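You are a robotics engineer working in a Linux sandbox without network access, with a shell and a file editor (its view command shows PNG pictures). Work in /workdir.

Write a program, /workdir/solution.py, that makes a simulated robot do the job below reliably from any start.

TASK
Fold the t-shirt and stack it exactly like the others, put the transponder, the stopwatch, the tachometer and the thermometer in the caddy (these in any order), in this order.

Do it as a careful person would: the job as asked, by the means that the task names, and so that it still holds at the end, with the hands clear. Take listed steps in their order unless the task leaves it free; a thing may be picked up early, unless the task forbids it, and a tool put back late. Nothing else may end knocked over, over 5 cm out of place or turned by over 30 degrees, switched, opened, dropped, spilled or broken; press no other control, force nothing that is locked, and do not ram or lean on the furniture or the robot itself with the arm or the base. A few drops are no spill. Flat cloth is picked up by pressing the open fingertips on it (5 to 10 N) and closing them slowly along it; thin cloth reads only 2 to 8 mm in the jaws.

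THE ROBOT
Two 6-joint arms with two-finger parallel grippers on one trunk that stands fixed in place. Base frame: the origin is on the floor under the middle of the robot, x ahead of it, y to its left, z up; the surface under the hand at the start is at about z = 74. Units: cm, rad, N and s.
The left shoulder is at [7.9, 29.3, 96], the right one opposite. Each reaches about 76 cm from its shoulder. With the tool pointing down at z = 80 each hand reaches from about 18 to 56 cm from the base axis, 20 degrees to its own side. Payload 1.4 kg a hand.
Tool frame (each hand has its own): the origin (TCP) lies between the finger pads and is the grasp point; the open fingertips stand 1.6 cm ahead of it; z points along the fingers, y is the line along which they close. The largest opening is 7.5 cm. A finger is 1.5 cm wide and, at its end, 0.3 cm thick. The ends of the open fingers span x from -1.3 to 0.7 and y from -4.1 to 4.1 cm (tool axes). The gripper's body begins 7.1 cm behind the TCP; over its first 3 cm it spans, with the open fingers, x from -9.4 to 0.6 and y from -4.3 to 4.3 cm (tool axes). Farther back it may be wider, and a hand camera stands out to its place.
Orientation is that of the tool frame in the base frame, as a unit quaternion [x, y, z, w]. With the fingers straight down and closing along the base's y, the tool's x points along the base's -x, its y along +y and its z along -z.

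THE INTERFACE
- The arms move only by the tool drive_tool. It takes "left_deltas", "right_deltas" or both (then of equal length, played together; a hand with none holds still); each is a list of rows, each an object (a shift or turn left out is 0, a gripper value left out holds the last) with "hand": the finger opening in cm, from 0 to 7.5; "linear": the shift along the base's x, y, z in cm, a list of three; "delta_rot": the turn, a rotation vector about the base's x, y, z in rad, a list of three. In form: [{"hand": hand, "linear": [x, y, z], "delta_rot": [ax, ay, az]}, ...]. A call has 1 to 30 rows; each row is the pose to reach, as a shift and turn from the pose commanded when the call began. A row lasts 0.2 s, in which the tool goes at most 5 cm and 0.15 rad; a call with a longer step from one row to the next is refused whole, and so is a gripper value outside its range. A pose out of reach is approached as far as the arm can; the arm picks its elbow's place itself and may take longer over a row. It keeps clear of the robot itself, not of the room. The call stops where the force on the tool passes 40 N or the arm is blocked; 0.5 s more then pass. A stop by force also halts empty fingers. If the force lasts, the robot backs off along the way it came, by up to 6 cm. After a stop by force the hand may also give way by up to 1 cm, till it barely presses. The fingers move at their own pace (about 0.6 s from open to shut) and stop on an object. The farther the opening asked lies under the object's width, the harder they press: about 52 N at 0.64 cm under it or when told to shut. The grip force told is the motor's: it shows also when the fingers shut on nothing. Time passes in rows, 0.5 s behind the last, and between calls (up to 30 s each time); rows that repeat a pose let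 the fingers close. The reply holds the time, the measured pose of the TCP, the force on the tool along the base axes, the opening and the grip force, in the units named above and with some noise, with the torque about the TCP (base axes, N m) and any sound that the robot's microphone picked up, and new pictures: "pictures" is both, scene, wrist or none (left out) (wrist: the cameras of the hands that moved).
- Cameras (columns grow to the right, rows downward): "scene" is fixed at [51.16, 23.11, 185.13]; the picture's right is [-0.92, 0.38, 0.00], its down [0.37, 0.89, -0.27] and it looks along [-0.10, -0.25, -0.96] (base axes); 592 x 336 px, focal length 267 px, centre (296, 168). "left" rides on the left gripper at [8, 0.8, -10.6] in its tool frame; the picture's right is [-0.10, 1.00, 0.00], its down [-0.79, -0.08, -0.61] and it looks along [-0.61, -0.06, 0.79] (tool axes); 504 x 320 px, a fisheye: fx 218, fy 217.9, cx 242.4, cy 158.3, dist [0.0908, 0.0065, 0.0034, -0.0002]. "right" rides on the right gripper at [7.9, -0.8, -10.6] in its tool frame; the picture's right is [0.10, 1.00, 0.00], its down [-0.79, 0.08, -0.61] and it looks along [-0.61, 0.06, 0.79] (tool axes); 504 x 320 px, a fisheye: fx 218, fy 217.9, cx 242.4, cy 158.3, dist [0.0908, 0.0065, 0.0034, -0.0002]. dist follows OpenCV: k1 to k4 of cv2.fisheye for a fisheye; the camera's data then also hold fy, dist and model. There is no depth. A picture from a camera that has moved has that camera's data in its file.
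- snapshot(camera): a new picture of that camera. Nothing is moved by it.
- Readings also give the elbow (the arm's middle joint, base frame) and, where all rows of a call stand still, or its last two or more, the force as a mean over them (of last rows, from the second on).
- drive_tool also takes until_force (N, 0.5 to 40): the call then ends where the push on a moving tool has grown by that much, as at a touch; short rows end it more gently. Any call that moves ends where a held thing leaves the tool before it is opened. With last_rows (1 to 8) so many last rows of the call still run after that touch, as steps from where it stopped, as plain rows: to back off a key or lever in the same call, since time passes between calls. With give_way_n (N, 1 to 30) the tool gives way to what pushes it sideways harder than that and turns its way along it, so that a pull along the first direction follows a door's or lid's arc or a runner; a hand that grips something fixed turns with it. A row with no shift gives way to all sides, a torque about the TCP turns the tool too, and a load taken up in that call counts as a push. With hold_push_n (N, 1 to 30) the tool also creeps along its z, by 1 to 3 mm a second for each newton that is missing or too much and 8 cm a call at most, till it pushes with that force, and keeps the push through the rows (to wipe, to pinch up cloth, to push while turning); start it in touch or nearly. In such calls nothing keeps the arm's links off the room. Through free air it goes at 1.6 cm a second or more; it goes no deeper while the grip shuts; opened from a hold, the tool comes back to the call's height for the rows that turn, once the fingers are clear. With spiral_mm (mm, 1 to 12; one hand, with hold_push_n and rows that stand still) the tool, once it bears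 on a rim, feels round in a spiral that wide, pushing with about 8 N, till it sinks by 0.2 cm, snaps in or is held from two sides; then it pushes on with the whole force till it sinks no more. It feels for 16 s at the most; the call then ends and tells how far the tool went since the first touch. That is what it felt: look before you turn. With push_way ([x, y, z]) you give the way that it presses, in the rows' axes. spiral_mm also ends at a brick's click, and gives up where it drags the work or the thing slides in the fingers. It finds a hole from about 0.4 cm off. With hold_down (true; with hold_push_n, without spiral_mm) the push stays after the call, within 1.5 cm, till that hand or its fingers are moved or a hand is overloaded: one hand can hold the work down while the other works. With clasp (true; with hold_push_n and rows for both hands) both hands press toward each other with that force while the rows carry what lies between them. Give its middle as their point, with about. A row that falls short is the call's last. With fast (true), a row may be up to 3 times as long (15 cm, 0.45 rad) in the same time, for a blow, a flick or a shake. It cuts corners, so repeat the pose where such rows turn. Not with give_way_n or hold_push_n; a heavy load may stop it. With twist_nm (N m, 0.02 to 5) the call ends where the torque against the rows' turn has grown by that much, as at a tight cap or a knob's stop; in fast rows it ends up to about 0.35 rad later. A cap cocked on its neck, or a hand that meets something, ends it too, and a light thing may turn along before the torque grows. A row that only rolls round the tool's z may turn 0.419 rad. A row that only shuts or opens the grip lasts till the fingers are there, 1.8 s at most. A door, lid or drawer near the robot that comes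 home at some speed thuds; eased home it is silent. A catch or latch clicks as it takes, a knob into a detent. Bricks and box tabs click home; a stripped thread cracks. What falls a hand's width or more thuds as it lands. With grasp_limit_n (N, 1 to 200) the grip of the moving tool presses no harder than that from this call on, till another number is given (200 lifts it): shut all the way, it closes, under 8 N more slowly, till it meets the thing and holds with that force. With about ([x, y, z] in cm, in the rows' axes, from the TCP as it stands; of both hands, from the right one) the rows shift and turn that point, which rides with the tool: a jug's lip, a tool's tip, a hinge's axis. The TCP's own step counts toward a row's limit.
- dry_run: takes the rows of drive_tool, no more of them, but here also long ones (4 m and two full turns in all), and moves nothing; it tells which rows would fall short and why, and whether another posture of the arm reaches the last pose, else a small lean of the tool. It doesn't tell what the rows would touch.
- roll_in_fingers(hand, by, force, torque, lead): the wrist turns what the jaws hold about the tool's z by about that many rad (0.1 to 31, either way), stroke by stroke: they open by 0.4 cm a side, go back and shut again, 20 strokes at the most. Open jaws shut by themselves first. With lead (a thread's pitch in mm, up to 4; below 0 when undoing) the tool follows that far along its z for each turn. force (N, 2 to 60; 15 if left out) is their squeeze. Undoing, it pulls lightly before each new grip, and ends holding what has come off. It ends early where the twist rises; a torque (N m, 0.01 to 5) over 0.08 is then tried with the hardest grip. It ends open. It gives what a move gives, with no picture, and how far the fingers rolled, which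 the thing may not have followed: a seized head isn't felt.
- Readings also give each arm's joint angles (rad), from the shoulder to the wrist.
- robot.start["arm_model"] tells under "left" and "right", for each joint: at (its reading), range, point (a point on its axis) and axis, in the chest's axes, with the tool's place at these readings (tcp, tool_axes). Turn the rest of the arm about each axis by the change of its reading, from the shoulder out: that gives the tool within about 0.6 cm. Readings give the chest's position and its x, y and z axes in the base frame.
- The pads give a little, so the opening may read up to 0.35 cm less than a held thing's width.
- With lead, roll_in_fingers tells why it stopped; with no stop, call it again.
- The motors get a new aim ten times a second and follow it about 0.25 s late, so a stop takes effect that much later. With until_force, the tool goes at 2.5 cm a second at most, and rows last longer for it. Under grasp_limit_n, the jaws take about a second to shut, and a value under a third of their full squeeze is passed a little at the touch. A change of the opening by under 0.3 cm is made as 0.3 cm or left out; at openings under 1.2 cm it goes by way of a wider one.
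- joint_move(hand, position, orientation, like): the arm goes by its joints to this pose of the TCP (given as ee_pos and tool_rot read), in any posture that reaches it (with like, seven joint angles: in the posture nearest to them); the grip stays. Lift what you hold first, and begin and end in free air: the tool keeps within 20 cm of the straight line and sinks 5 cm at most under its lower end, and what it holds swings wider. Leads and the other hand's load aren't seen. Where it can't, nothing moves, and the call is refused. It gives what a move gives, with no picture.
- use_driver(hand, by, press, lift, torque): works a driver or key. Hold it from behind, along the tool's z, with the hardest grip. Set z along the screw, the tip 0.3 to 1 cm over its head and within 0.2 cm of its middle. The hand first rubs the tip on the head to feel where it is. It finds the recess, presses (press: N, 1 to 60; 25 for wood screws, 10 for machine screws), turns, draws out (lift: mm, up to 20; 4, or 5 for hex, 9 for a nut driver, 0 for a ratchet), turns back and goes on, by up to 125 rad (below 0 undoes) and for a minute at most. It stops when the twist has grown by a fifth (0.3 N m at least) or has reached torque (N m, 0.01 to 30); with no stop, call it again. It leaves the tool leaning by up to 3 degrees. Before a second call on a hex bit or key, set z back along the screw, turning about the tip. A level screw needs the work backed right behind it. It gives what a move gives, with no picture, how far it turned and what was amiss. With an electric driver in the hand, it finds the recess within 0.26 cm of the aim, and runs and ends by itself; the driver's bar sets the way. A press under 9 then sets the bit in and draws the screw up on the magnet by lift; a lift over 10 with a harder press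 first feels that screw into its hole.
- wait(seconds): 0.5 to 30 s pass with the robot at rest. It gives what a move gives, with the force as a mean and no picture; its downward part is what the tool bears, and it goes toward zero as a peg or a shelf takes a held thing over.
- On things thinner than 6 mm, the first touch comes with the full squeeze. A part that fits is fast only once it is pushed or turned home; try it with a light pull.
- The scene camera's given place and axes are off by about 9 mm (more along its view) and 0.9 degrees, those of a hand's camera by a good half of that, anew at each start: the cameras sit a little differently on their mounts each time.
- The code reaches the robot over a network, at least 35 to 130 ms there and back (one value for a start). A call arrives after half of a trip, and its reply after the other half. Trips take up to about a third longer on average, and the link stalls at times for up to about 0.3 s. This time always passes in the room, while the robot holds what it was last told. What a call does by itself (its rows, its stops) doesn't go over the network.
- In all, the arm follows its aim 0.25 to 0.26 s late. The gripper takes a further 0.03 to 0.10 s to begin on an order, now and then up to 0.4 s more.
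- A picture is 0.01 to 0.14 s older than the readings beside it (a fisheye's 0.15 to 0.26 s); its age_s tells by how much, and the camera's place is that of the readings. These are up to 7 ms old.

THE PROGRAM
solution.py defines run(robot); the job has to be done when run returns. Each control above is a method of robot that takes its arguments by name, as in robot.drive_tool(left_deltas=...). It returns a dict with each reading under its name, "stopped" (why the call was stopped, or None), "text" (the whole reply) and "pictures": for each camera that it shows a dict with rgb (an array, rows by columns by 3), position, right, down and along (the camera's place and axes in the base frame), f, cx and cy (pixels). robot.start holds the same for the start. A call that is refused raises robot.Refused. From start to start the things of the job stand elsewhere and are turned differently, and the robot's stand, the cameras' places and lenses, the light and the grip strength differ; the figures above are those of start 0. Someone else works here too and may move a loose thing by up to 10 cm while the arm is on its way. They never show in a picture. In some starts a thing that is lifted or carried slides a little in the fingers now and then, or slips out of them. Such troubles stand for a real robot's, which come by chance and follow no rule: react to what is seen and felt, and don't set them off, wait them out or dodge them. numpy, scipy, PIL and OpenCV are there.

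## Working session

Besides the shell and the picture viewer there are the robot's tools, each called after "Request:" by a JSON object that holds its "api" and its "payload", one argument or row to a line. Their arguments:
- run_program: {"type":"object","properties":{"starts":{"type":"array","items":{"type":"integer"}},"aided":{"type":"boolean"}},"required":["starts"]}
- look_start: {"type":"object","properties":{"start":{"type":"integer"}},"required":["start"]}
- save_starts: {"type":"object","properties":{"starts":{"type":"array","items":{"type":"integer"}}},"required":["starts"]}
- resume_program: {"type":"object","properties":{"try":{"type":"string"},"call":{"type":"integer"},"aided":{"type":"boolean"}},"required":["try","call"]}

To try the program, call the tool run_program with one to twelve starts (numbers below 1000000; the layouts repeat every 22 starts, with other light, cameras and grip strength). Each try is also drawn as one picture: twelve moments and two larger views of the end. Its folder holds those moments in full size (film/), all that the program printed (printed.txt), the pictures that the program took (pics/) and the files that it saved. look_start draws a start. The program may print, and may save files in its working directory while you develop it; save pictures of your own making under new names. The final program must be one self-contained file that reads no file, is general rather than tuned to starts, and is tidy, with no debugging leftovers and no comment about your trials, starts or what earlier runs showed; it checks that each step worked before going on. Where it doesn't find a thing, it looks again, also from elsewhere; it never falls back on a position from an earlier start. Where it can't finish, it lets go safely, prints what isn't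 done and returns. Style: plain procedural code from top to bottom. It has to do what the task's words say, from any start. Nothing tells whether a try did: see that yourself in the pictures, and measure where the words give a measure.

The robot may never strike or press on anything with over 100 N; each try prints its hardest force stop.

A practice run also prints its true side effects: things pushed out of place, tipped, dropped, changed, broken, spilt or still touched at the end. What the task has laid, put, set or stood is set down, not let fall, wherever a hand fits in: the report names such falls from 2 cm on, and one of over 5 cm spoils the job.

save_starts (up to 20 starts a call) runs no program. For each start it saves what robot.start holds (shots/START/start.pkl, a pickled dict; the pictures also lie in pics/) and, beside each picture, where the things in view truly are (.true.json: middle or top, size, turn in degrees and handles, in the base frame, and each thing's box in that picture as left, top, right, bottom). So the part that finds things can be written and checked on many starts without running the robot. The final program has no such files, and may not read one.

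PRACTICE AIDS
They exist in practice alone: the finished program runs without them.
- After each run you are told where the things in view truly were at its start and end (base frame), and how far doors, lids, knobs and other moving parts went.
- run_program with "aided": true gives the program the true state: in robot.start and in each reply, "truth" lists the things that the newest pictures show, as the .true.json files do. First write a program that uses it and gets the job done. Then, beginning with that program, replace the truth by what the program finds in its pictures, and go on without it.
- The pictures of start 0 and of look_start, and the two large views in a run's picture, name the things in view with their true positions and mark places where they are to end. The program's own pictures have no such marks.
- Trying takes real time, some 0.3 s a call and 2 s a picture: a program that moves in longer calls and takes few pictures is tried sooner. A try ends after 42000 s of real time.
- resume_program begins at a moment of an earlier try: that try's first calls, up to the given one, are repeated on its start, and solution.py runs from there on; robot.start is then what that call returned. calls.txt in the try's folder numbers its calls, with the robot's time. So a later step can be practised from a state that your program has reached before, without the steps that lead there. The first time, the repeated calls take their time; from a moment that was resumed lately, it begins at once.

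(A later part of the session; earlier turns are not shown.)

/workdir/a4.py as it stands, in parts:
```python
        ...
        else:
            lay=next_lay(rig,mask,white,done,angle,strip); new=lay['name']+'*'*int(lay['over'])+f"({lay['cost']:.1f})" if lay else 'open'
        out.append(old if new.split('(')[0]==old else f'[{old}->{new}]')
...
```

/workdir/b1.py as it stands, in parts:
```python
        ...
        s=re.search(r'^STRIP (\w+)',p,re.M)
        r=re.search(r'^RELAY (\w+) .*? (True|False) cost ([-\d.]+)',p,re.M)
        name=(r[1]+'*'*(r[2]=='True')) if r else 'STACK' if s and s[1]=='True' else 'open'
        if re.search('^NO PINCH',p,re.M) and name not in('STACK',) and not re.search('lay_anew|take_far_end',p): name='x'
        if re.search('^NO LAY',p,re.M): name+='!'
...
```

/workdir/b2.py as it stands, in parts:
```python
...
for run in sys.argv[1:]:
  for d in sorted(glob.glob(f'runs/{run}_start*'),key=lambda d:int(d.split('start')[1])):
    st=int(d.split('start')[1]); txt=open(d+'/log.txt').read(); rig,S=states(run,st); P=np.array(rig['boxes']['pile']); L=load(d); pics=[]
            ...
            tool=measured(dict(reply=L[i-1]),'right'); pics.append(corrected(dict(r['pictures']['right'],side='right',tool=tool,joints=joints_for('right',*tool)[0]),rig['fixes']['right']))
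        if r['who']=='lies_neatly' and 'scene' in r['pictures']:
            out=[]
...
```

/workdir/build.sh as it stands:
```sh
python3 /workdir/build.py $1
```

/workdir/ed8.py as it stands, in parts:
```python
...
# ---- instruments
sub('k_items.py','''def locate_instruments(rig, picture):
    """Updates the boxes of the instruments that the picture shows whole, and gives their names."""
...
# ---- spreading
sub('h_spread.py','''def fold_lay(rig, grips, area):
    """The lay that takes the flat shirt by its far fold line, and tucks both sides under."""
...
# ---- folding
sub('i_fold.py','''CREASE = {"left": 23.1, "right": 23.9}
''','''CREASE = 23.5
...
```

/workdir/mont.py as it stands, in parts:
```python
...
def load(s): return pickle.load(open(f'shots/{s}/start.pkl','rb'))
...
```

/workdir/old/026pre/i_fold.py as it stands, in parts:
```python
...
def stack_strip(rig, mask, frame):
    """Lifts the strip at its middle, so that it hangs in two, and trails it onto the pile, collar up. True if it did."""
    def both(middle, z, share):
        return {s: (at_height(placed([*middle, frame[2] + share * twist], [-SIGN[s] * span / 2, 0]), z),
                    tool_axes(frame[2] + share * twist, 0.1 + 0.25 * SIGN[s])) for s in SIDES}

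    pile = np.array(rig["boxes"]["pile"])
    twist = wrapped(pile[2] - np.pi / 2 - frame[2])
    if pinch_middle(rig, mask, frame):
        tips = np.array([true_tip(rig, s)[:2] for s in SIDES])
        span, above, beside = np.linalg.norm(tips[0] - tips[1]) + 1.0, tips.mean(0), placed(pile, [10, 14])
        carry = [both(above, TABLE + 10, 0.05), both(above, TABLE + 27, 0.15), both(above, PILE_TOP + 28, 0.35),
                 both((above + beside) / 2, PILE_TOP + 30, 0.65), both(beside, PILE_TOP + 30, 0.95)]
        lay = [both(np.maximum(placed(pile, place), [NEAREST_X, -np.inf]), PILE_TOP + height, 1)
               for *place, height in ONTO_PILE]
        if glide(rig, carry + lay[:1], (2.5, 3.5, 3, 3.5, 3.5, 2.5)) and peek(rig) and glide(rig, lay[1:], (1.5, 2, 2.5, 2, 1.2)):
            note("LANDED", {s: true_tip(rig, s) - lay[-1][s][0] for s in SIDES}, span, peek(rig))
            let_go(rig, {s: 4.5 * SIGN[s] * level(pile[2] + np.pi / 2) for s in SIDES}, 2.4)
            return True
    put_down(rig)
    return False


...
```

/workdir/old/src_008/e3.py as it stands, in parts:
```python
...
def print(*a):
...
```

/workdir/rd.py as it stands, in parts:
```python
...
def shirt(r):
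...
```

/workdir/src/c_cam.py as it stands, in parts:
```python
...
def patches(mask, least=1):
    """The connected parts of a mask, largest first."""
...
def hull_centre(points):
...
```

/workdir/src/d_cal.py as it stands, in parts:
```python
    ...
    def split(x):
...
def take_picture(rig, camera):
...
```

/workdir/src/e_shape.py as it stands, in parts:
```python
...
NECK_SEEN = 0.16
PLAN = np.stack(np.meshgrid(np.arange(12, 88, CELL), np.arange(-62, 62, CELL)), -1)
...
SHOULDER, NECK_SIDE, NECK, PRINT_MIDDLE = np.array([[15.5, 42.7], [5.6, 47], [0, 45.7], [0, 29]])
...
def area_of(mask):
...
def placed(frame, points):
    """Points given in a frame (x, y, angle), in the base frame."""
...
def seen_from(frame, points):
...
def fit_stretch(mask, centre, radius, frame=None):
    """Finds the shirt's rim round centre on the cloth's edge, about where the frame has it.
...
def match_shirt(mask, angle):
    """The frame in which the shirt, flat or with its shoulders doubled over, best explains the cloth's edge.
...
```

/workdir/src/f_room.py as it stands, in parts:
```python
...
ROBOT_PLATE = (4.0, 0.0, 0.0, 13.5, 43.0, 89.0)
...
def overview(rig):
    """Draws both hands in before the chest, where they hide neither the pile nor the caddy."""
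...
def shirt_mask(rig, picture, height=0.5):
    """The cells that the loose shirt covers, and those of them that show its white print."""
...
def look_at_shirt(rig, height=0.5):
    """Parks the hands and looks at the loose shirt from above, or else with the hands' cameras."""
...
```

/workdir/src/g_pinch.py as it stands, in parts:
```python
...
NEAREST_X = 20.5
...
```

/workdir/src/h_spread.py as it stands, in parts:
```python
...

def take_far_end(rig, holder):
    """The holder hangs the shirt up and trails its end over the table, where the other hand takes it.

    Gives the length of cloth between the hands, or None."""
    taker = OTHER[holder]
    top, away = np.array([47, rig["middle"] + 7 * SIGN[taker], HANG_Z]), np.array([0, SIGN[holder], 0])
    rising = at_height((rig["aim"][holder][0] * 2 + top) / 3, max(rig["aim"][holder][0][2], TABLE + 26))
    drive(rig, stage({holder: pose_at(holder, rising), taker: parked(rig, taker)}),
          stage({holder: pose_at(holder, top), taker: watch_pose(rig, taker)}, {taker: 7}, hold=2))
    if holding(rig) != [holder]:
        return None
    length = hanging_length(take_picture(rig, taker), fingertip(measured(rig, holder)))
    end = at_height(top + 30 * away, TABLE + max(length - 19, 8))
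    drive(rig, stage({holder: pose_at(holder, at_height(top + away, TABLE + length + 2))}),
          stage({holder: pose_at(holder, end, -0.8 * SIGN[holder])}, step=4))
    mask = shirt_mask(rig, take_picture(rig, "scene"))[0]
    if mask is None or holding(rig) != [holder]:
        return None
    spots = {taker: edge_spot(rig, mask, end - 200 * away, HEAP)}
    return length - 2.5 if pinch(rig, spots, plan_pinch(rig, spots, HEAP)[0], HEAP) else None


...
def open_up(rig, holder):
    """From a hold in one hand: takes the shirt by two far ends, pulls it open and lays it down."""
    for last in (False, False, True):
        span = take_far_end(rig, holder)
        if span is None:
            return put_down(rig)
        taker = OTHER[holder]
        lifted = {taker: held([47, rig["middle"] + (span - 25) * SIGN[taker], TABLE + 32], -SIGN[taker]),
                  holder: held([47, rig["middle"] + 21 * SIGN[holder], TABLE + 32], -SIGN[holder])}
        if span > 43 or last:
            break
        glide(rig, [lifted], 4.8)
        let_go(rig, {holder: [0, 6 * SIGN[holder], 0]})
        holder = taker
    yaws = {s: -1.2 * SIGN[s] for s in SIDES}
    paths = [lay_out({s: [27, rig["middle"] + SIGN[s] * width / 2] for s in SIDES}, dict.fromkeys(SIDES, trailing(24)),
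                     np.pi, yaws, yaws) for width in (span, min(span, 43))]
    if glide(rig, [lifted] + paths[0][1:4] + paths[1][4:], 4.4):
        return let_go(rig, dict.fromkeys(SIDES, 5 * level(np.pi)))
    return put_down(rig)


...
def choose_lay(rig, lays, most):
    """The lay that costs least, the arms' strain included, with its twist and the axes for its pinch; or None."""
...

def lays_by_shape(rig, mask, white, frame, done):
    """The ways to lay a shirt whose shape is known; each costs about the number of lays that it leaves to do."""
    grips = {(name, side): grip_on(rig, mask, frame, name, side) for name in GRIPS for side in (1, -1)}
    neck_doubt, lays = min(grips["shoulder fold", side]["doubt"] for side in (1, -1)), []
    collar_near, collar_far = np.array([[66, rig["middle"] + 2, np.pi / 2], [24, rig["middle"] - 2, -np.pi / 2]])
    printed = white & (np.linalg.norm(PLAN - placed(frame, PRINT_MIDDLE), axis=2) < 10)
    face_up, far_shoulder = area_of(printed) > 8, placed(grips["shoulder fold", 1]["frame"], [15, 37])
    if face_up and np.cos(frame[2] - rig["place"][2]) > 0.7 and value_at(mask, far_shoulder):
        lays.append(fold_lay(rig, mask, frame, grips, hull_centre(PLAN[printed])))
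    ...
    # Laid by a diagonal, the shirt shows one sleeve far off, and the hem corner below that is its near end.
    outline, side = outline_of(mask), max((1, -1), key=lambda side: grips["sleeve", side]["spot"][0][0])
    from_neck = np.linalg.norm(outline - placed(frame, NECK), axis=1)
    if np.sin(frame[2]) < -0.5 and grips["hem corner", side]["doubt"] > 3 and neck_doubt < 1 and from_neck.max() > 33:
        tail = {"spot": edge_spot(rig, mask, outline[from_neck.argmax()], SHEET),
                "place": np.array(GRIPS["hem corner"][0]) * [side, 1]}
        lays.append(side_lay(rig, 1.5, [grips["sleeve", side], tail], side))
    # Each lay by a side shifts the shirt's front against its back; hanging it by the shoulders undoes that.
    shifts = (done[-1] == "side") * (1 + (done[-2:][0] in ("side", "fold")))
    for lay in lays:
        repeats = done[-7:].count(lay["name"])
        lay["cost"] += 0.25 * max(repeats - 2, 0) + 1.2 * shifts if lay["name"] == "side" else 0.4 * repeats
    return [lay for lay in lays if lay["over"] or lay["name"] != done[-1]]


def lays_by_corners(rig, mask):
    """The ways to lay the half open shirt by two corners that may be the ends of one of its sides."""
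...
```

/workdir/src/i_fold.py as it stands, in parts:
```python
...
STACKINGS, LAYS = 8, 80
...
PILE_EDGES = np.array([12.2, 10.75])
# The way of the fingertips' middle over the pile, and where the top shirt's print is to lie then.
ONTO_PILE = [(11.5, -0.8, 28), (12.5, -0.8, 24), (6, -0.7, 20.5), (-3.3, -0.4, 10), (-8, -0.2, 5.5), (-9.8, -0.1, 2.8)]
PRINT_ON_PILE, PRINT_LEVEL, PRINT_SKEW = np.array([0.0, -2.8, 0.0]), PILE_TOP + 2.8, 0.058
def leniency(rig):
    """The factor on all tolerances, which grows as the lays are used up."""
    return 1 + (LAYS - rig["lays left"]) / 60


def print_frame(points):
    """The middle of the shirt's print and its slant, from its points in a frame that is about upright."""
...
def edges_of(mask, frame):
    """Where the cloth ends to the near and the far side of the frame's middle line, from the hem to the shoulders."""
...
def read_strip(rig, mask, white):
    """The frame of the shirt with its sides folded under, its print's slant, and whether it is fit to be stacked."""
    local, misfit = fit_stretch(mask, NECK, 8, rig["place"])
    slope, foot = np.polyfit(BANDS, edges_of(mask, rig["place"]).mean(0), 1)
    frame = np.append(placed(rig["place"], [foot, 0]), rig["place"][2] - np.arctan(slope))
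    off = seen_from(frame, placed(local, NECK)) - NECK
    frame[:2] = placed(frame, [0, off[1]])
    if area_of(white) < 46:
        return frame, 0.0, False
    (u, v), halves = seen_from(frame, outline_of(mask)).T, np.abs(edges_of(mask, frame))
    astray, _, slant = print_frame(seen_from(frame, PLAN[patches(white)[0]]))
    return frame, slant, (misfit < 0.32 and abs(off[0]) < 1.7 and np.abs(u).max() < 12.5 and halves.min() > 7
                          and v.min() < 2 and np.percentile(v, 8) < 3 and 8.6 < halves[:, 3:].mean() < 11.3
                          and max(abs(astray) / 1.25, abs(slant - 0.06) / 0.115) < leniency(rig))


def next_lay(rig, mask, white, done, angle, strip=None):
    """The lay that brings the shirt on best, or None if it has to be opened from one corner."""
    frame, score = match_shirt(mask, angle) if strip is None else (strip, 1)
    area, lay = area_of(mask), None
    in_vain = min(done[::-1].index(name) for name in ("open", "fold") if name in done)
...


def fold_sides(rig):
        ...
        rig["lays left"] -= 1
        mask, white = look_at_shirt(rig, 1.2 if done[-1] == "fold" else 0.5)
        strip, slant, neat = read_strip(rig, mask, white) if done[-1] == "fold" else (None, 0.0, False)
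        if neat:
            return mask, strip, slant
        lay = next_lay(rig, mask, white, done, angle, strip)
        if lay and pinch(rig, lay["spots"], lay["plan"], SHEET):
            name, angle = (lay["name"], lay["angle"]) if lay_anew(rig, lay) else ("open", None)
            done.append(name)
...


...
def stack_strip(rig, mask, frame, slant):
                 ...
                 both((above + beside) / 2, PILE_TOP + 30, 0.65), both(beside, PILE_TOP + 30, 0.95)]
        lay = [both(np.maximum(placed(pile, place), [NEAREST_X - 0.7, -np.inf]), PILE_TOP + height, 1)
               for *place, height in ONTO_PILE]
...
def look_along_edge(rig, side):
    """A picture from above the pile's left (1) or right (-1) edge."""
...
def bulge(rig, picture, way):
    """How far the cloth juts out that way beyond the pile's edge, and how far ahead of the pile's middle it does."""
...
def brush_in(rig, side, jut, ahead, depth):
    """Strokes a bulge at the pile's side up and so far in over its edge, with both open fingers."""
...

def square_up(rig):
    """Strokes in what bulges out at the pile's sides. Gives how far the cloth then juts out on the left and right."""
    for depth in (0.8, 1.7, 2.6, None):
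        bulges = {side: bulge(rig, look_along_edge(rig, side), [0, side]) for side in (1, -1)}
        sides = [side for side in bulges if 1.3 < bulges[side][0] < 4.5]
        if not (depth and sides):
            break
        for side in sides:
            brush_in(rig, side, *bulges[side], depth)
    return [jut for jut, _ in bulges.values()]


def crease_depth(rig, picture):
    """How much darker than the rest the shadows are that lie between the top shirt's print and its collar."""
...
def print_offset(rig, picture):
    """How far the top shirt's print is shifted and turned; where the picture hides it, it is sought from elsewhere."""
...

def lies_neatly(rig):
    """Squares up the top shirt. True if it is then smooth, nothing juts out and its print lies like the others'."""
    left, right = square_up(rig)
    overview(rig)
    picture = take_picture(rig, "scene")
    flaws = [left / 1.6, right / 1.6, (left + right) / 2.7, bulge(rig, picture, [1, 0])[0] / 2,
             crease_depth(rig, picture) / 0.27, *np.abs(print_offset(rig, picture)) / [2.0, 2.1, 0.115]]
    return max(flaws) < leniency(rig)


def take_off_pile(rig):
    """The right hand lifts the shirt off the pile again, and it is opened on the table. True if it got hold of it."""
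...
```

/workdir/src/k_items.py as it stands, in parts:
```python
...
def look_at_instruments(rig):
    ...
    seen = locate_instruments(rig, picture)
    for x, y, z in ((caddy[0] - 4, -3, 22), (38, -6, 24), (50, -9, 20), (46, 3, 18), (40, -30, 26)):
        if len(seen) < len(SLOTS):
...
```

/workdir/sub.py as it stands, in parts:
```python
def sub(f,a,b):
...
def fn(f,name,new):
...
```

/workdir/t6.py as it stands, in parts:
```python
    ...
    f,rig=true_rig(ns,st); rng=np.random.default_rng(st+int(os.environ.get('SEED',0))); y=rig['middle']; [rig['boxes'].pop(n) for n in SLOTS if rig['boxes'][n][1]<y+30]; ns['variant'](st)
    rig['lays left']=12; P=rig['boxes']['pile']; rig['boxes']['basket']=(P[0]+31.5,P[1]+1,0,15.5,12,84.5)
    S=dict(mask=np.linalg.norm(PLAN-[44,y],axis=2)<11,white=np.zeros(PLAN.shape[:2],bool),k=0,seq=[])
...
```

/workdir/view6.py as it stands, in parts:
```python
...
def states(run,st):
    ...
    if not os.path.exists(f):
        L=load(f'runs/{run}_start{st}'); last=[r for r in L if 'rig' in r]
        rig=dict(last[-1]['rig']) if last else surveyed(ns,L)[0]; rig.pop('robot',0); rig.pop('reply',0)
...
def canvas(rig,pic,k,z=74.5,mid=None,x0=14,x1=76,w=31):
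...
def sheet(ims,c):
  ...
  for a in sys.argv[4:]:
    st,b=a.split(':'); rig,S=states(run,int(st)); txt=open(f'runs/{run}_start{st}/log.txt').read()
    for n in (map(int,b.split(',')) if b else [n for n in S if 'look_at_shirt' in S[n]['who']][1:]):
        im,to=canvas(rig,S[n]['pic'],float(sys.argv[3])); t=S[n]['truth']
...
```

```bash
cd /workdir && export OMP_NUM_THREADS=1 && head -12 runs/027_start82/calls.txt | cut -c1-200; ls runs/027_start82/pics | head -8; cat > b6.py <<'EOF'
from view6 import *
import glob
ims=[]
for run in sys.argv[1:]:
  for d in sorted(glob.glob(f'runs/{run}_start*'),key=lambda d:int(d.split('start')[1])):
    st=int(d.split('start')[1]); txt=open(d+'/log.txt').read(); rig,S=states(run,st); rig['lays left']=70; looks=[]
    for n,s in S.items():
        if 'look_at_shirt' in s['who']: looks.append(n)
        if s['who']=='lies_neatly':
            m=re.findall(r'^RELAY (\w+) .*? (True|False) cost ([\d.]*)',txt[:txt.index(f'#{n} ')],re.M)[-5:]
            mask,white=shirt_mask(rig,S[looks[-1]]['pic'],1.2); fr,sl,ok=read_strip(rig,mask,white); loc,mis=fit_stretch(mask,NECK,8,rig['place']); pf=print_frame(seen_from(fr,PLAN[patches(white)[0]]))
            m2,w2=shirt_mask(rig,S[looks[-2]]['pic'],.5); l2,mis2=fit_stretch(m2,NECK,8,rig['place']); p2=seen_from(l2,hull_centre(PLAN[patches(w2)[0]]))
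            print(run,st,f"crease {crease_depth(rig,s['pic']):.2f} neck {mis:.2f} print {pf[0]:.1f} {pf[1]:.1f} w {np.abs(edges_of(mask,fr))[:,3:].mean():.1f} | flat neck {mis2:.2f} {p2[0]:.1f} {p2[1]:.1f} |",*[a+'*'*(b=='True') for a,b,c in m],m[-1][2],flush=True)
            row=[]
            for k,z in((-2,74.5),(-1,75.2)):
                c=placed(fr if k==-1 else l2,[0,38]); im,to=canvas(rig,S[looks[k]]['pic'],6,z,c[1],c[0]-16,c[0]+16,16); row.append(np.ascontiguousarray(np.rot90(im[:192,:192],-1)))
            P=np.array(rig['boxes']['pile']); row.append(canvas(rig,s['pic'],6,80.5,P[1],P[0]-16,P[0]+16,16)[0][:192,:192])
            im=np.hstack(row); cv2.putText(im,f"{st} {m[-2][0]+'*'*(m[-2][1]=='True')} {mis:.2f} {pf[1]:.1f}",(3,15),0,0.5,(0,0,0)); ims.append(im)
sheet(ims,3)
EOF
python b6.py 026 027
```

```text
1 0.1 s dry_run
2 2.2 s drive_tool
3 2.3 s snapshot
4 2.8 s dry_run
5 4.7 s drive_tool
6 5.8 s wait
7 6.0 s snapshot
8 7.2 s wait
9 7.3 s snapshot
10 7.5 s dry_run
11 9.1 s drive_tool
12 10.3 s wait
000_left.json
000_left.png
000_right.json
000_right.png
000_scene.json
000_scene.png
003_scene.json
003_scene.png
026 69 crease 0.40 neck 0.08 print 2.3 32.5 w 9.3 | flat neck 0.10 1.0 33.0 | guess side top side fold 1.86
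026 69 crease 0.17 neck 0.10 print 2.4 32.0 w 9.8 | flat neck 0.05 1.7 33.0 | guess hem side side* fold 1.84
026 70 crease 0.27 neck 0.08 print 2.1 31.8 w 9.0 | flat neck 0.24 3.0 31.2 | side* side* fold 2.26
026 71 crease 0.15 neck 0.07 print -0.2 32.4 w 9.5 | flat neck 0.23 -1.9 32.9 | top* guess side* fold 1.14
026 72 crease 0.14 neck 0.19 print 0.2 31.9 w 9.7 | flat neck 0.23 3.5 31.9 | guess side* side* side* fold 1.37
026 73 crease 0.22 neck 0.25 print -0.2 29.7 w 10.2 | flat neck 0.18 1.3 29.9 | guess side* fold 1.35
026 74 crease 0.10 neck 0.14 print -0.2 32.3 w 8.8 | flat neck 0.08 -0.7 33.0 | top* hem* side fold 0.57
026 75 crease 0.14 neck 0.25 print 0.3 31.8 w 8.8 | flat neck 0.15 1.0 31.1 | top* side side* fold 0.5
026 76 crease 0.21 neck 0.31 print 0.5 31.8 w 9.7 | flat neck 0.09 1.0 32.3 | guess side* fold 0.97
026 77 crease 0.27 neck 0.17 print -0.4 30.6 w 9.8 | flat neck 0.09 -0.0 30.6 | top* side fold 0.58
026 78 crease 0.21 neck 0.22 print 3.0 34.2 w 9.9 | flat neck 0.15 3.8 34.8 | hem* side side* side* fold 2.8
026 87 crease 0.12 neck 0.14 print -0.2 32.6 w 9.5 | flat neck 0.09 -0.4 35.2 | guess top hem* side fold 0.64
026 89 crease 0.16 neck 0.16 print -0.4 32.0 w 9.8 | flat neck 0.09 -0.3 32.0 | top* side top side fold 0.52
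027 79 crease 0.22 neck 0.31 print -0.5 30.7 w 9.2 | flat neck 0.22 1.1 30.7 | top* hem* side side* fold 2.97
027 80 crease 0.23 neck 0.11 print 0.3 32.4 w 9.5 | flat neck 0.10 -0.3 32.2 | side top side fold 0.51
027 80 crease 0.15 neck 0.16 print 0.8 32.2 w 9.2 | flat neck 0.21 -0.3 31.6 | side fold hem* side fold 1.31
027 81 crease 0.30 neck 0.27 print -0.9 31.3 w 9.7 | flat neck 0.19 1.3 32.0 | side* top side side* fold 2.97
027 82 crease 0.12 neck 0.08 print 0.8 31.2 w 9.7 | flat neck 0.11 0.1 30.6 | side side* hem side fold 0.52
027 83 crease 0.24 neck 0.28 print 0.9 30.9 w 9.4 | flat neck 0.07 -1.0 32.5 | side top top side fold 1.2
027 84 crease 0.35 neck 0.20 print -0.0 31.7 w 9.2 | flat neck 0.23 -5.6 31.1 | side side* fold 2.42
027 84 crease 0.28 neck 0.20 print 1.0 32.5 w 8.9 | flat neck 0.14 -0.7 33.7 | fold guess hem* side fold 0.71
027 85 crease 0.23 neck 0.16 print 1.1 31.9 w 10.1 | flat neck 0.07 0.9 32.0 | hem* side* top side fold 1.61
027 86 crease 0.46 neck 0.32 print 0.7 30.1 w 10.2 | flat neck 0.07 -0.6 31.1 | guess side* top side fold 0.51
027 88 crease 0.31 neck 0.25 print 0.1 31.5 w 9.4 | flat neck 0.15 1.6 31.5 | side top side side* fold 0.51
027 90 crease 0.22 neck 0.08 print 0.5 31.8 w 10.2 | flat neck 0.08 -0.5 31.3 | guess hem side fold 0.7
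027 91 crease 0.19 neck 0.09 print 0.6 32.4 w 10.3 | flat neck 0.07 -0.2 32.8 | guess top* hem* side fold 1.26
027 91 crease 0.25 neck 0.08 print 1.1 32.1 w 10.4 | flat neck 0.06 0.8 32.4 | fold guess top side fold 0.56
027 109 crease 0.23 neck 0.09 print -0.5 32.7 w 10.0 | flat neck 0.08 -0.1 32.9 | guess top side fold 3.25
027 109 crease 0.22 neck 0.10 print 1.2 32.3 w 8.6 | flat neck 0.08 1.0 32.0 | side fold guess side fold 0.54
027 109 crease 0.20 neck 0.12 print 0.4 31.6 w 9.0 | flat neck 0.09 -0.2 32.9 | side fold hem* side fold 0.54
```

View /workdir/v/s.png

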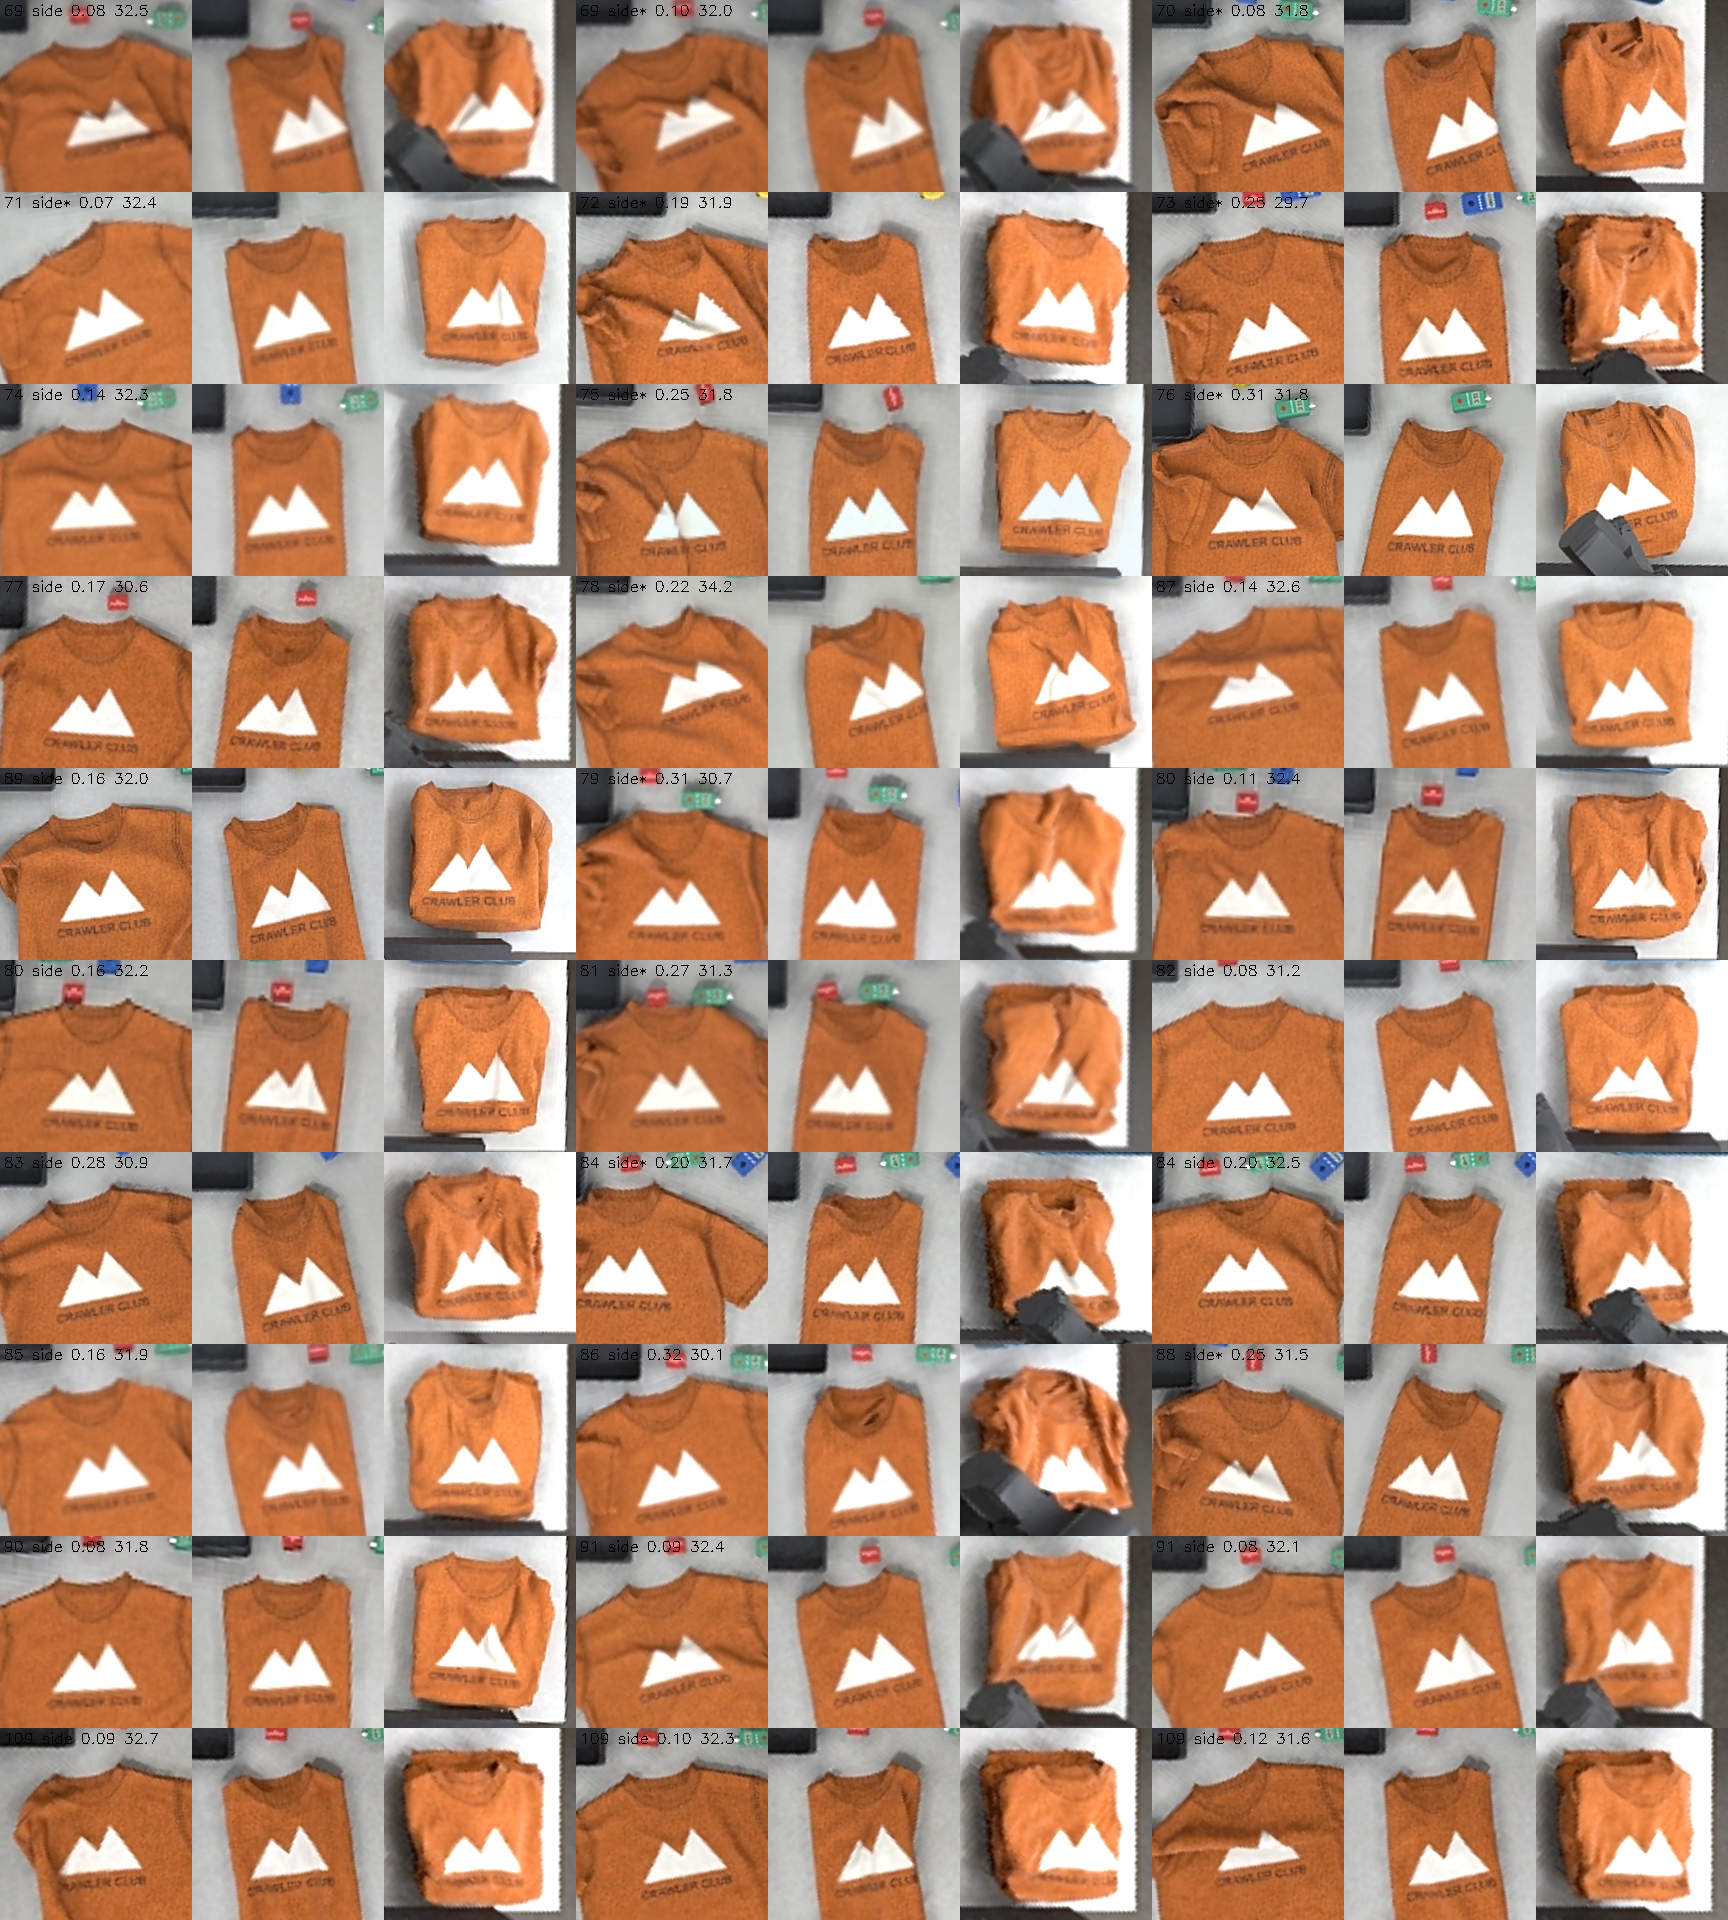

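```bash
cd /workdir && cat sub.py t6.py t8.py && diff -r src old/027 | head
```

```text
def sub(f,a,b):
    f='/workdir/src/'+f; s=open(f).read(); assert s.count(a)==1,(f,s.count(a),a); open(f,'w').write(s.replace(a,b))
def fn(f,name,new):
    import re
    f='/workdir/src/'+f; s=open(f).read(); m=re.search(r'^def '+name+r'\(.*?(?=^\S|\Z)',s,re.S|re.M); assert m,name
    open(f,'w').write(s[:m.start()]+(new.strip('\n')+'\n\n\n' if new else '')+s[m.end():])
import sys,time,os; sys.path.insert(0,'/workdir')
import numpy as np,pickle
from fake import *
from replay import program
ns=program(); globals().update({k:v for k,v in ns.items() if not k.startswith('__')})
ns['JOINT_STIFFNESS']*=1e3
V='-v' in sys.argv
if V: ns['note']=print
ns['peek']=ns['final_look']=lambda *r:True
ns['hanging_length']=lambda p,t:48; ns['find_pile']=lambda *a:None
ns['take_picture']=lambda r,c:r['robot'].start['pictures']['scene']
ns['find_mark']=lambda *a:None; ns['bulge']=lambda rig,p,w:(3.0,np.random.uniform(-8,9))
def poly(fr,P): return covered(placed(fr,np.array(P,float)))
for st in map(int,[a for a in sys.argv[1:] if a!='-v']):
    f,rig=true_rig(ns,st); rng=np.random.default_rng(st+int(os.environ.get('SEED',0))); y=rig['middle']; [rig['boxes'].pop(n) for n in SLOTS if rig['boxes'][n][1]<y+30]; ns['variant'](st)
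    rig['lays left']=12; P=rig['boxes']['pile']; rig['boxes']['basket']=(P[0]+31.5,P[1]+1,0,15.5,12,84.5)
    S=dict(mask=np.linalg.norm(PLAN-[44,y],axis=2)<11,white=np.zeros(PLAN.shape[:2],bool),k=0,seq=[])
    print('--',st,'middle',round(y,1),'pile',np.array(P[:3]))
    def sm(rig,p,h=0):
        if rig['shut on cloth']:
            h=list(rig['shut on cloth'])[0]; return poly(np.array([47,y,0]),[[-6,-14*SIGN[h]],[6,-14*SIGN[h]],[6,20*SIGN[h]],[-6,20*SIGN[h]]]),None
        return S['mask'],S['white']
    def put(fr,up,shape=SHIRT): S.update(fr=fr,up=up,mask=poly(fr,shape),white=poly(fr,placed([0,31,0.1],CORNERS*[6,2.5]))&bool(up))
    def ou(rig,h):
        if os.environ.get('OPEN'): open_up(rig,h)
        else: let_go(rig,{h:0})
        a=rng.choice([np.pi/2,-np.pi/2])+rng.uniform(-.2,.2); put(np.r_[[44,y]-placed([0,0,a],[0,23]),a],rng.integers(2),DOUBLED[1] if a>0 else SHIRT); S['seq'].append(f"{a:.1f}")
    def la(rig,lay):
        t=f.r['t']; ok=lay_anew(rig,lay); S['seq'].append(f"{lay['name']}{'*'*int(lay['over'])}({f.r['t']-t:.0f})")
        if not ok: print('   NO LAY',S['fr']); return False
        put(np.array([66,y+2,np.pi/2]) if lay['name']=='top' else np.array([24,y-2,-np.pi/2]) if lay['name']=='hem' else rig['place'],bool(S['up'])!=lay['over'],np.clip(SHIRT,[-9.8,0],[9.8,99]) if lay['name']=='fold' else SHIRT); return True
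    def ln(rig):
        square_up(rig); print_offset(rig,ns['take_picture'](rig,0)); S['k']+=1; return S['k']>1-st%2 or not os.environ.get('OPEN')
    ns.update(shirt_mask=sm,open_up=ou,lay_anew=la,lies_neatly=ln)
    t=time.time()
    try: ns['fold_shirt'](rig)
    except GivenUp as e: print('   GIVEN UP',e)
    print('   sim',f.r['t'],'cpu',round(time.time()-t,1),*S['seq'])
import sys,time; sys.path.insert(0,'/workdir')
from fake import *
from replay import program
ns=program(); globals().update({k:v for k,v in ns.items() if not k.startswith('__')})
ns['take_picture']=lambda r,c:None; ns['find_caddy']=lambda p:None; ns['locate_instruments']=lambda r,p:set(SLOTS)
def ni(rig,n,*a):
    if a: S['n']=n[0]; print(' ',n[0][:3],f"l{np.degrees(np.arccos(-a[2][2])):.0f}s{(np.degrees(a[3])+90)%180-90:.0f}t{a[4]}",end='')
ns['look_closely']=lambda r,n:0.0
def ti(rig,n):
    p=plan_grip(rig,n); S['n']=n; print(' ',n[:3],p and f"l{np.degrees(np.arccos(-p[1][2,2])):.0f}s{(np.degrees(wrapped(yaw_of(p[1])-rig['boxes'][n][2]))+90)%180-90:.0f}t{p[2]}",end=''); return take_instrument(rig,n)
ns['take_instrument']=ti; ns['opening']=lambda r,s:2.7; S={}
def sd(rig,ax,p,yaw):
    set_down(rig,ax,p,yaw); rig['boxes'][S['n']]=(*p[:2],yaw,*rig['boxes'][S['n']][3:])
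    if p[2]<74.5: print('->',p[:2].round(),end='')
    return True
ns['set_down']=sd
for st in range(22):
    f,rig=true_rig(ns,st); f.rig=dict(boxes={k:rig['boxes'][k] for k in('plate','bound')})
    for n in SLOTS: b=rig['boxes'][n]; rig['boxes'][n]=(*b[:2],b[2]+np.pi/2*(n=='transponder'),*HALF_SIZE[n],76)
    print(st,end=''); t=time.time(); make_room(rig); print(' |',end=''); fill_caddy(rig); print(' sim',f.r['t'],round(time.time()-t))
```

```bash
cd /workdir && export OMP_NUM_THREADS=1 && sh build.sh final && python - <<'EOF'
from sub import *
# opening: both holds are found by gravity
sub('h_spread.py','''    """From a hold in one hand: takes the shirt by two far ends, pulls it open and lays it down."""
    for last in (False, False, True):''','''    """From a hold in one hand: takes the shirt by two ends that have hung lowest, pulls it open and lays it down."""
    for enough in (np.inf, 43, 0):''')
sub('h_spread.py','if span > 43 or last:','if span > enough:')
# planner
sub('h_spread.py','def lays_by_shape(rig, mask, white, frame, done):','def lays_by_shape(rig, mask, white, frame, score, done):')
sub('h_spread.py','''    shifts = (done[-1] == "side") * (1 + (done[-2:][0] in ("side", "fold")))
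    for lay in lays:
        repeats = done[-7:].count(lay["name"])
        lay["cost"] += 0.25 * max(repeats - 2, 0) + 1.2 * shifts if lay["name"] == "side" else 0.4 * repeats
''','''    shifts = (done[-1] == "side") * done[-2:].count("side")
    twisted = (done[-1] in ("side", "guess")) * np.clip(8 * (0.8 - score), 0, 1.5)
    for lay in lays:
        repeats = done[-7:].count(lay["name"])
        lay["cost"] += {"side": 0.25 * max(repeats - 2, 0) + 1.2 * shifts, "top": 0.4 * repeats - twisted,
                        "hem": 0.8 * repeats + 0.5 * twisted, "fold": 0}[lay["name"]]
''')
fn('i_fold.py','next_lay','''
def next_lay(rig, mask, white, done, angle):
    """The lay that brings the shirt on best, or None if it has to be opened from one corner."""
    frame, score = match_shirt(mask, angle)
    area, lay, in_vain = area_of(mask), None, done[::-1].index("open")
    most = 9 if in_vain < 6 else 7.8 - 0.7 * in_vain
    if (area > 1280 or area > 950 and (score > 0.58 or angle is not None)
            or area > 650 and fit_stretch(mask, NECK, 12)[1] < NECK_SEEN):
        lay = choose_lay(rig, lays_by_shape(rig, mask, white, frame, score, done), most)
    if not lay and area > 650 and done[-1] != "guess" and in_vain < 6:
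        lay = choose_lay(rig, lays_by_corners(rig, mask), most)
    return lay
''')
sub('i_fold.py','''        mask, white = look_at_shirt(rig, 1.2 if done[-1] == "fold" else 0.5)
        strip, slant, neat = read_strip(rig, mask, white) if done[-1] == "fold" else (None, 0.0, False)
        if neat:
            return mask, strip, slant
        lay = next_lay(rig, mask, white, done, angle, strip)
''','''        mask, white = look_at_shirt(rig, 1.2 if done[-1] == "fold" else 0.5)
        if done[-1] == "fold":
            strip, slant, neat = read_strip(rig, mask, white)
            if neat:
                return mask, strip, slant
        lay = None if done[-1] == "fold" else next_lay(rig, mask, white, done, angle)
''')
# strip and stack
sub('i_fold.py','return 1 + (LAYS - rig["lays left"]) / 60','return 1.1 + ((LAYS - rig["lays left"]) / 55) ** 3')
sub('i_fold.py','''    return frame, slant, (misfit < 0.32 and abs(off[0]) < 1.7 and np.abs(u).max() < 12.5 and halves.min() > 7
                          and v.min() < 2 and np.percentile(v, 8) < 3 and 8.6 < halves[:, 3:].mean() < 11.3
                          and max(abs(astray) / 1.25, abs(slant - 0.06) / 0.115) < leniency(rig))''',
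'''    return frame, slant, (abs(off[0]) < 1.7 and np.abs(u).max() < 12.5 and halves.min() > 7
                          and v.min() < 2 and np.percentile(v, 8) < 3 and 8.7 < halves[:, 3:].mean() < 11.3
                          and max(misfit / 0.24, abs(astray) / 1.25, abs(slant - 0.06) / 0.115) < leniency(rig))''')
sub('i_fold.py','ONTO_PILE = [(11.5, -0.8, 28), (12.5, -0.8, 24), (6, -0.7, 20.5), (-3.3, -0.4, 10), (-8, -0.2, 5.5), (-9.8, -0.1, 2.8)]',
 'ONTO_PILE = [(12, -0.8, 28), (13, -0.8, 24), (7.6, -0.7, 20.5), (-2.1, -0.4, 10), (-7.2, -0.2, 5.5), (-9.1, -0.1, 2.8)]')
sub('i_fold.py','[NEAREST_X - 0.7, -np.inf]','[NEAREST_X, -np.inf]')
fn('i_fold.py','square_up','''
def square_up(rig):
    """Strokes in what bulges out at the pile's sides. Gives how far the cloth then juts out left, right and behind."""
    for depth in (0.8, 1.7, 2.6, None):
        pictures = {side: look_along_edge(rig, side) for side in (1, -1)}
        bulges = {side: bulge(rig, picture, [0, side]) for side, picture in pictures.items()}
        sides = [side for side in bulges if 1.3 < bulges[side][0] < 4.5]
        if not (depth and sides):
            break
        for side in sides:
            brush_in(rig, side, *bulges[side], depth)
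    return bulges[1][0], bulges[-1][0], np.mean([bulge(rig, picture, [-1, 0])[0] for picture in pictures.values()])
''')
fn('i_fold.py','lies_neatly','''
def lies_neatly(rig):
    """Squares up the top shirt. True if it is then smooth, clear of the robot, and lies like the others."""
    left, right, near = square_up(rig)
    overview(rig)
    picture = take_picture(rig, "scene")
    on_plate = ROBOT_PLATE[0] + ROBOT_PLATE[3] - (rig["boxes"]["pile"][0] - PILE_EDGES[0] - near)
    flaws = [left / 1.5, right / 1.5, (left + right) / 2.6, near / 1.4, bulge(rig, picture, [1, 0])[0] / 1.8,
             on_plate / 1.25, crease_depth(rig, picture) / 0.26, *np.abs(print_offset(rig, picture)) / [2.0, 2.1, 0.125]]
    return max(flaws) < leniency(rig)
''')
# instruments
sub('k_items.py','''    for x, y, z in ((caddy[0] - 4, -3, 22), (38, -6, 24), (50, -9, 20), (46, 3, 18), (40, -30, 26)):''',
'''    over_caddy = [(caddy[0] - 1, -3, 22), (caddy[0] + 3, -1, 27)]
    for x, y, z in over_caddy + [(38, -6, 24), (50, -9, 20), (46, 3, 18), (40, -30, 26)]:''')
EOF
cat > a5.py <<'EOF'
from view6 import *
import glob
run=sys.argv[1]
for st in map(int,sys.argv[2:]):
    d=f'runs/{run}_start{st}'; rig,S=states(run,st); txt=open(d+'/log.txt').read(); done=['open']; angle=None; L=load(d,False); out=[]
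    looks=[n for n,s in S.items() if 'look_at_shirt' in s['who']]
    for n,n2 in zip(looks,looks[1:]+[None]):
        rig=dict(L[n]['rig']); rig['lays left']=72; part=txt[txt.index(f'#{n} '):txt.index(f'#{n2} ') if n2 else None]
        m=re.findall(r'^RELAY (\w+) .*? (True|False) cost ([-\d.]+)',part,re.M); old=(m[0][0]+'*'*(m[0][1]=='True')) if m else 'STACK' if 'STACKED' in part else 'open'
        mask,white=shirt_mask(rig,S[n]['pic'],1.2 if done[-1]=='fold' else .5)
        if done[-1]=='fold': new='STACK' if read_strip(rig,mask,white)[2] else 'open'
        elif len(done)==1 and n==looks[0]: new='open'
        else:
            lay=next_lay(rig,mask,white,done,angle); new=lay['name']+'*'*int(lay['over'])+f"({lay['cost']:.1f})" if lay else 'open'
        out.append(old if new.split('(')[0]==old else f'[#{n} {old}->{new}]')
        if 'NO PINCH' in part and 'lay_anew' not in part and 'STACKED' not in part and 'take_far_end' not in part: continue
        name=old.strip('*'); done=['open'] if old=='STACK' else done+[name]
        angle={'top':np.pi/2,'hem':-np.pi/2,'side':rig['place'][2],'fold':rig['place'][2]}.get(name)
    print(st,*out,flush=True)
EOF
sh build.sh && (python a5.py 026 69 70 71 72 73 74 75 76 77 78 87 89 > v/a.txt 2>&1; python a5.py 027 79 80 81 82 >> v/a.txt 2>&1) & sleep 3; cd /workdir; python a5.py 027 83 84 85 86 88 90 91 109; wait; cat v/a.txt; sh build.sh final
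```

```text
83 open top* hem* side top top side fold [#112 STACK->open]
84 open side side* fold STACK guess hem* side fold STACK
85 open side* [#90 side*->top(3.9)] top side side* [#119 hem->top(4.9)] open guess side [#156 side*->top(3.6)] top side top open top* hem* side [#219 side*->top(4.6)] top side fold [#248 side*->open] [#255 hem*->open] [#262 hem*->open] [#270 guess->open] [#278 side*->open] [#286 top->open] [#294 hem*->open] [#301 side->open] [#309 fold->open] [#316 side*->open] [#323 side*->open] [#330 fold->open] [#337 side*->open] [#344 hem*->open] [#351 side*->open] [#358 top->open] [#366 side->open] [#373 fold->open] [#380 STACK->open]
86 open guess side* side* hem top* hem* [#116 hem*->side(5.2)] open guess open top* side fold [#182 side*->open] side* hem [#203 side->open] [#210 hem->open] [#217 side->open] open guess open guess open guess open guess open guess open guess [#344 side*->top*(2.3)] top side fold [#374 STACK->open] guess [#454 open->hem*(2.4)]
88 open guess side side* [#105 hem->top(2.3)] side hem open guess open guess [#168 side*->top*(3.3)] [#175 side*->top(3.7)] [#182 hem->top(5.1)] side hem open guess [#225 side->top*(3.9)] top side side* fold STACK
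90 open guess hem side fold STACK
91 open guess open top* hem* side fold STACK guess top side fold STACK
109 open guess top side fold STACK guess [#151 side->top*(4.2)] fold [#167 STACK->open] hem* side fold STACK top* side side* fold [#308 side*->open] side* [#324 hem->open] [#344 hem->open] [#352 side->open] [#359 hem->open] [#367 side->open] open guess open
69 open guess open side* [#112 side*->top(3.1)] [#119 fold->top(4.0)] [#126 side*->open] guess [#140 side->top*(5.8)] top [#155 side->open] [#162 fold->open] [#169 STACK->open] guess hem side side* [#256 fold->top(1.9)] [#263 STACK->open]
70 open side* side* [#81 fold->hem(4.6)] [#88 STACK->open]
71 open top* guess open side* fold STACK
72 open guess [#96 side*->top(3.5)] [#103 side*->top(3.9)] [#111 side*->top(4.5)] [#118 fold->hem(4.1)] STACK
73 open guess side* fold STACK
74 open top* hem* side fold STACK
75 open top* side side* fold STACK
76 open guess side* fold [#96 STACK->open]
77 open top* side fold STACK
78 open top* hem* side [#109 side*->top(4.6)] side* [#123 fold->top(2.5)] [#130 STACK->open]
87 open guess open guess top hem* side fold STACK
89 open guess open top* side top side fold STACK
79 open top* hem* side side* fold [#99 STACK->open]
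80 open side top side fold STACK hem* side fold STACK
81 open hem* side top side fold [#111 side*->open] [#118 hem->open] [#126 side->open] [#133 side*->open] [#140 side*->open] [#147 hem*->open] [#155 guess->open] [#162 top->open] [#171 side->open] open guess side* fold [#213 side*->open] [#220 hem->side*(4.1)] side [#235 side*->open] [#242 side*->open] [#249 top->open] [#258 side->open] [#266 side*->open] [#273 fold->open] [#280 STACK->open]
82 open guess side* [#90 hem->top(3.7)] top* hem* side open side* hem side fold STACK
```

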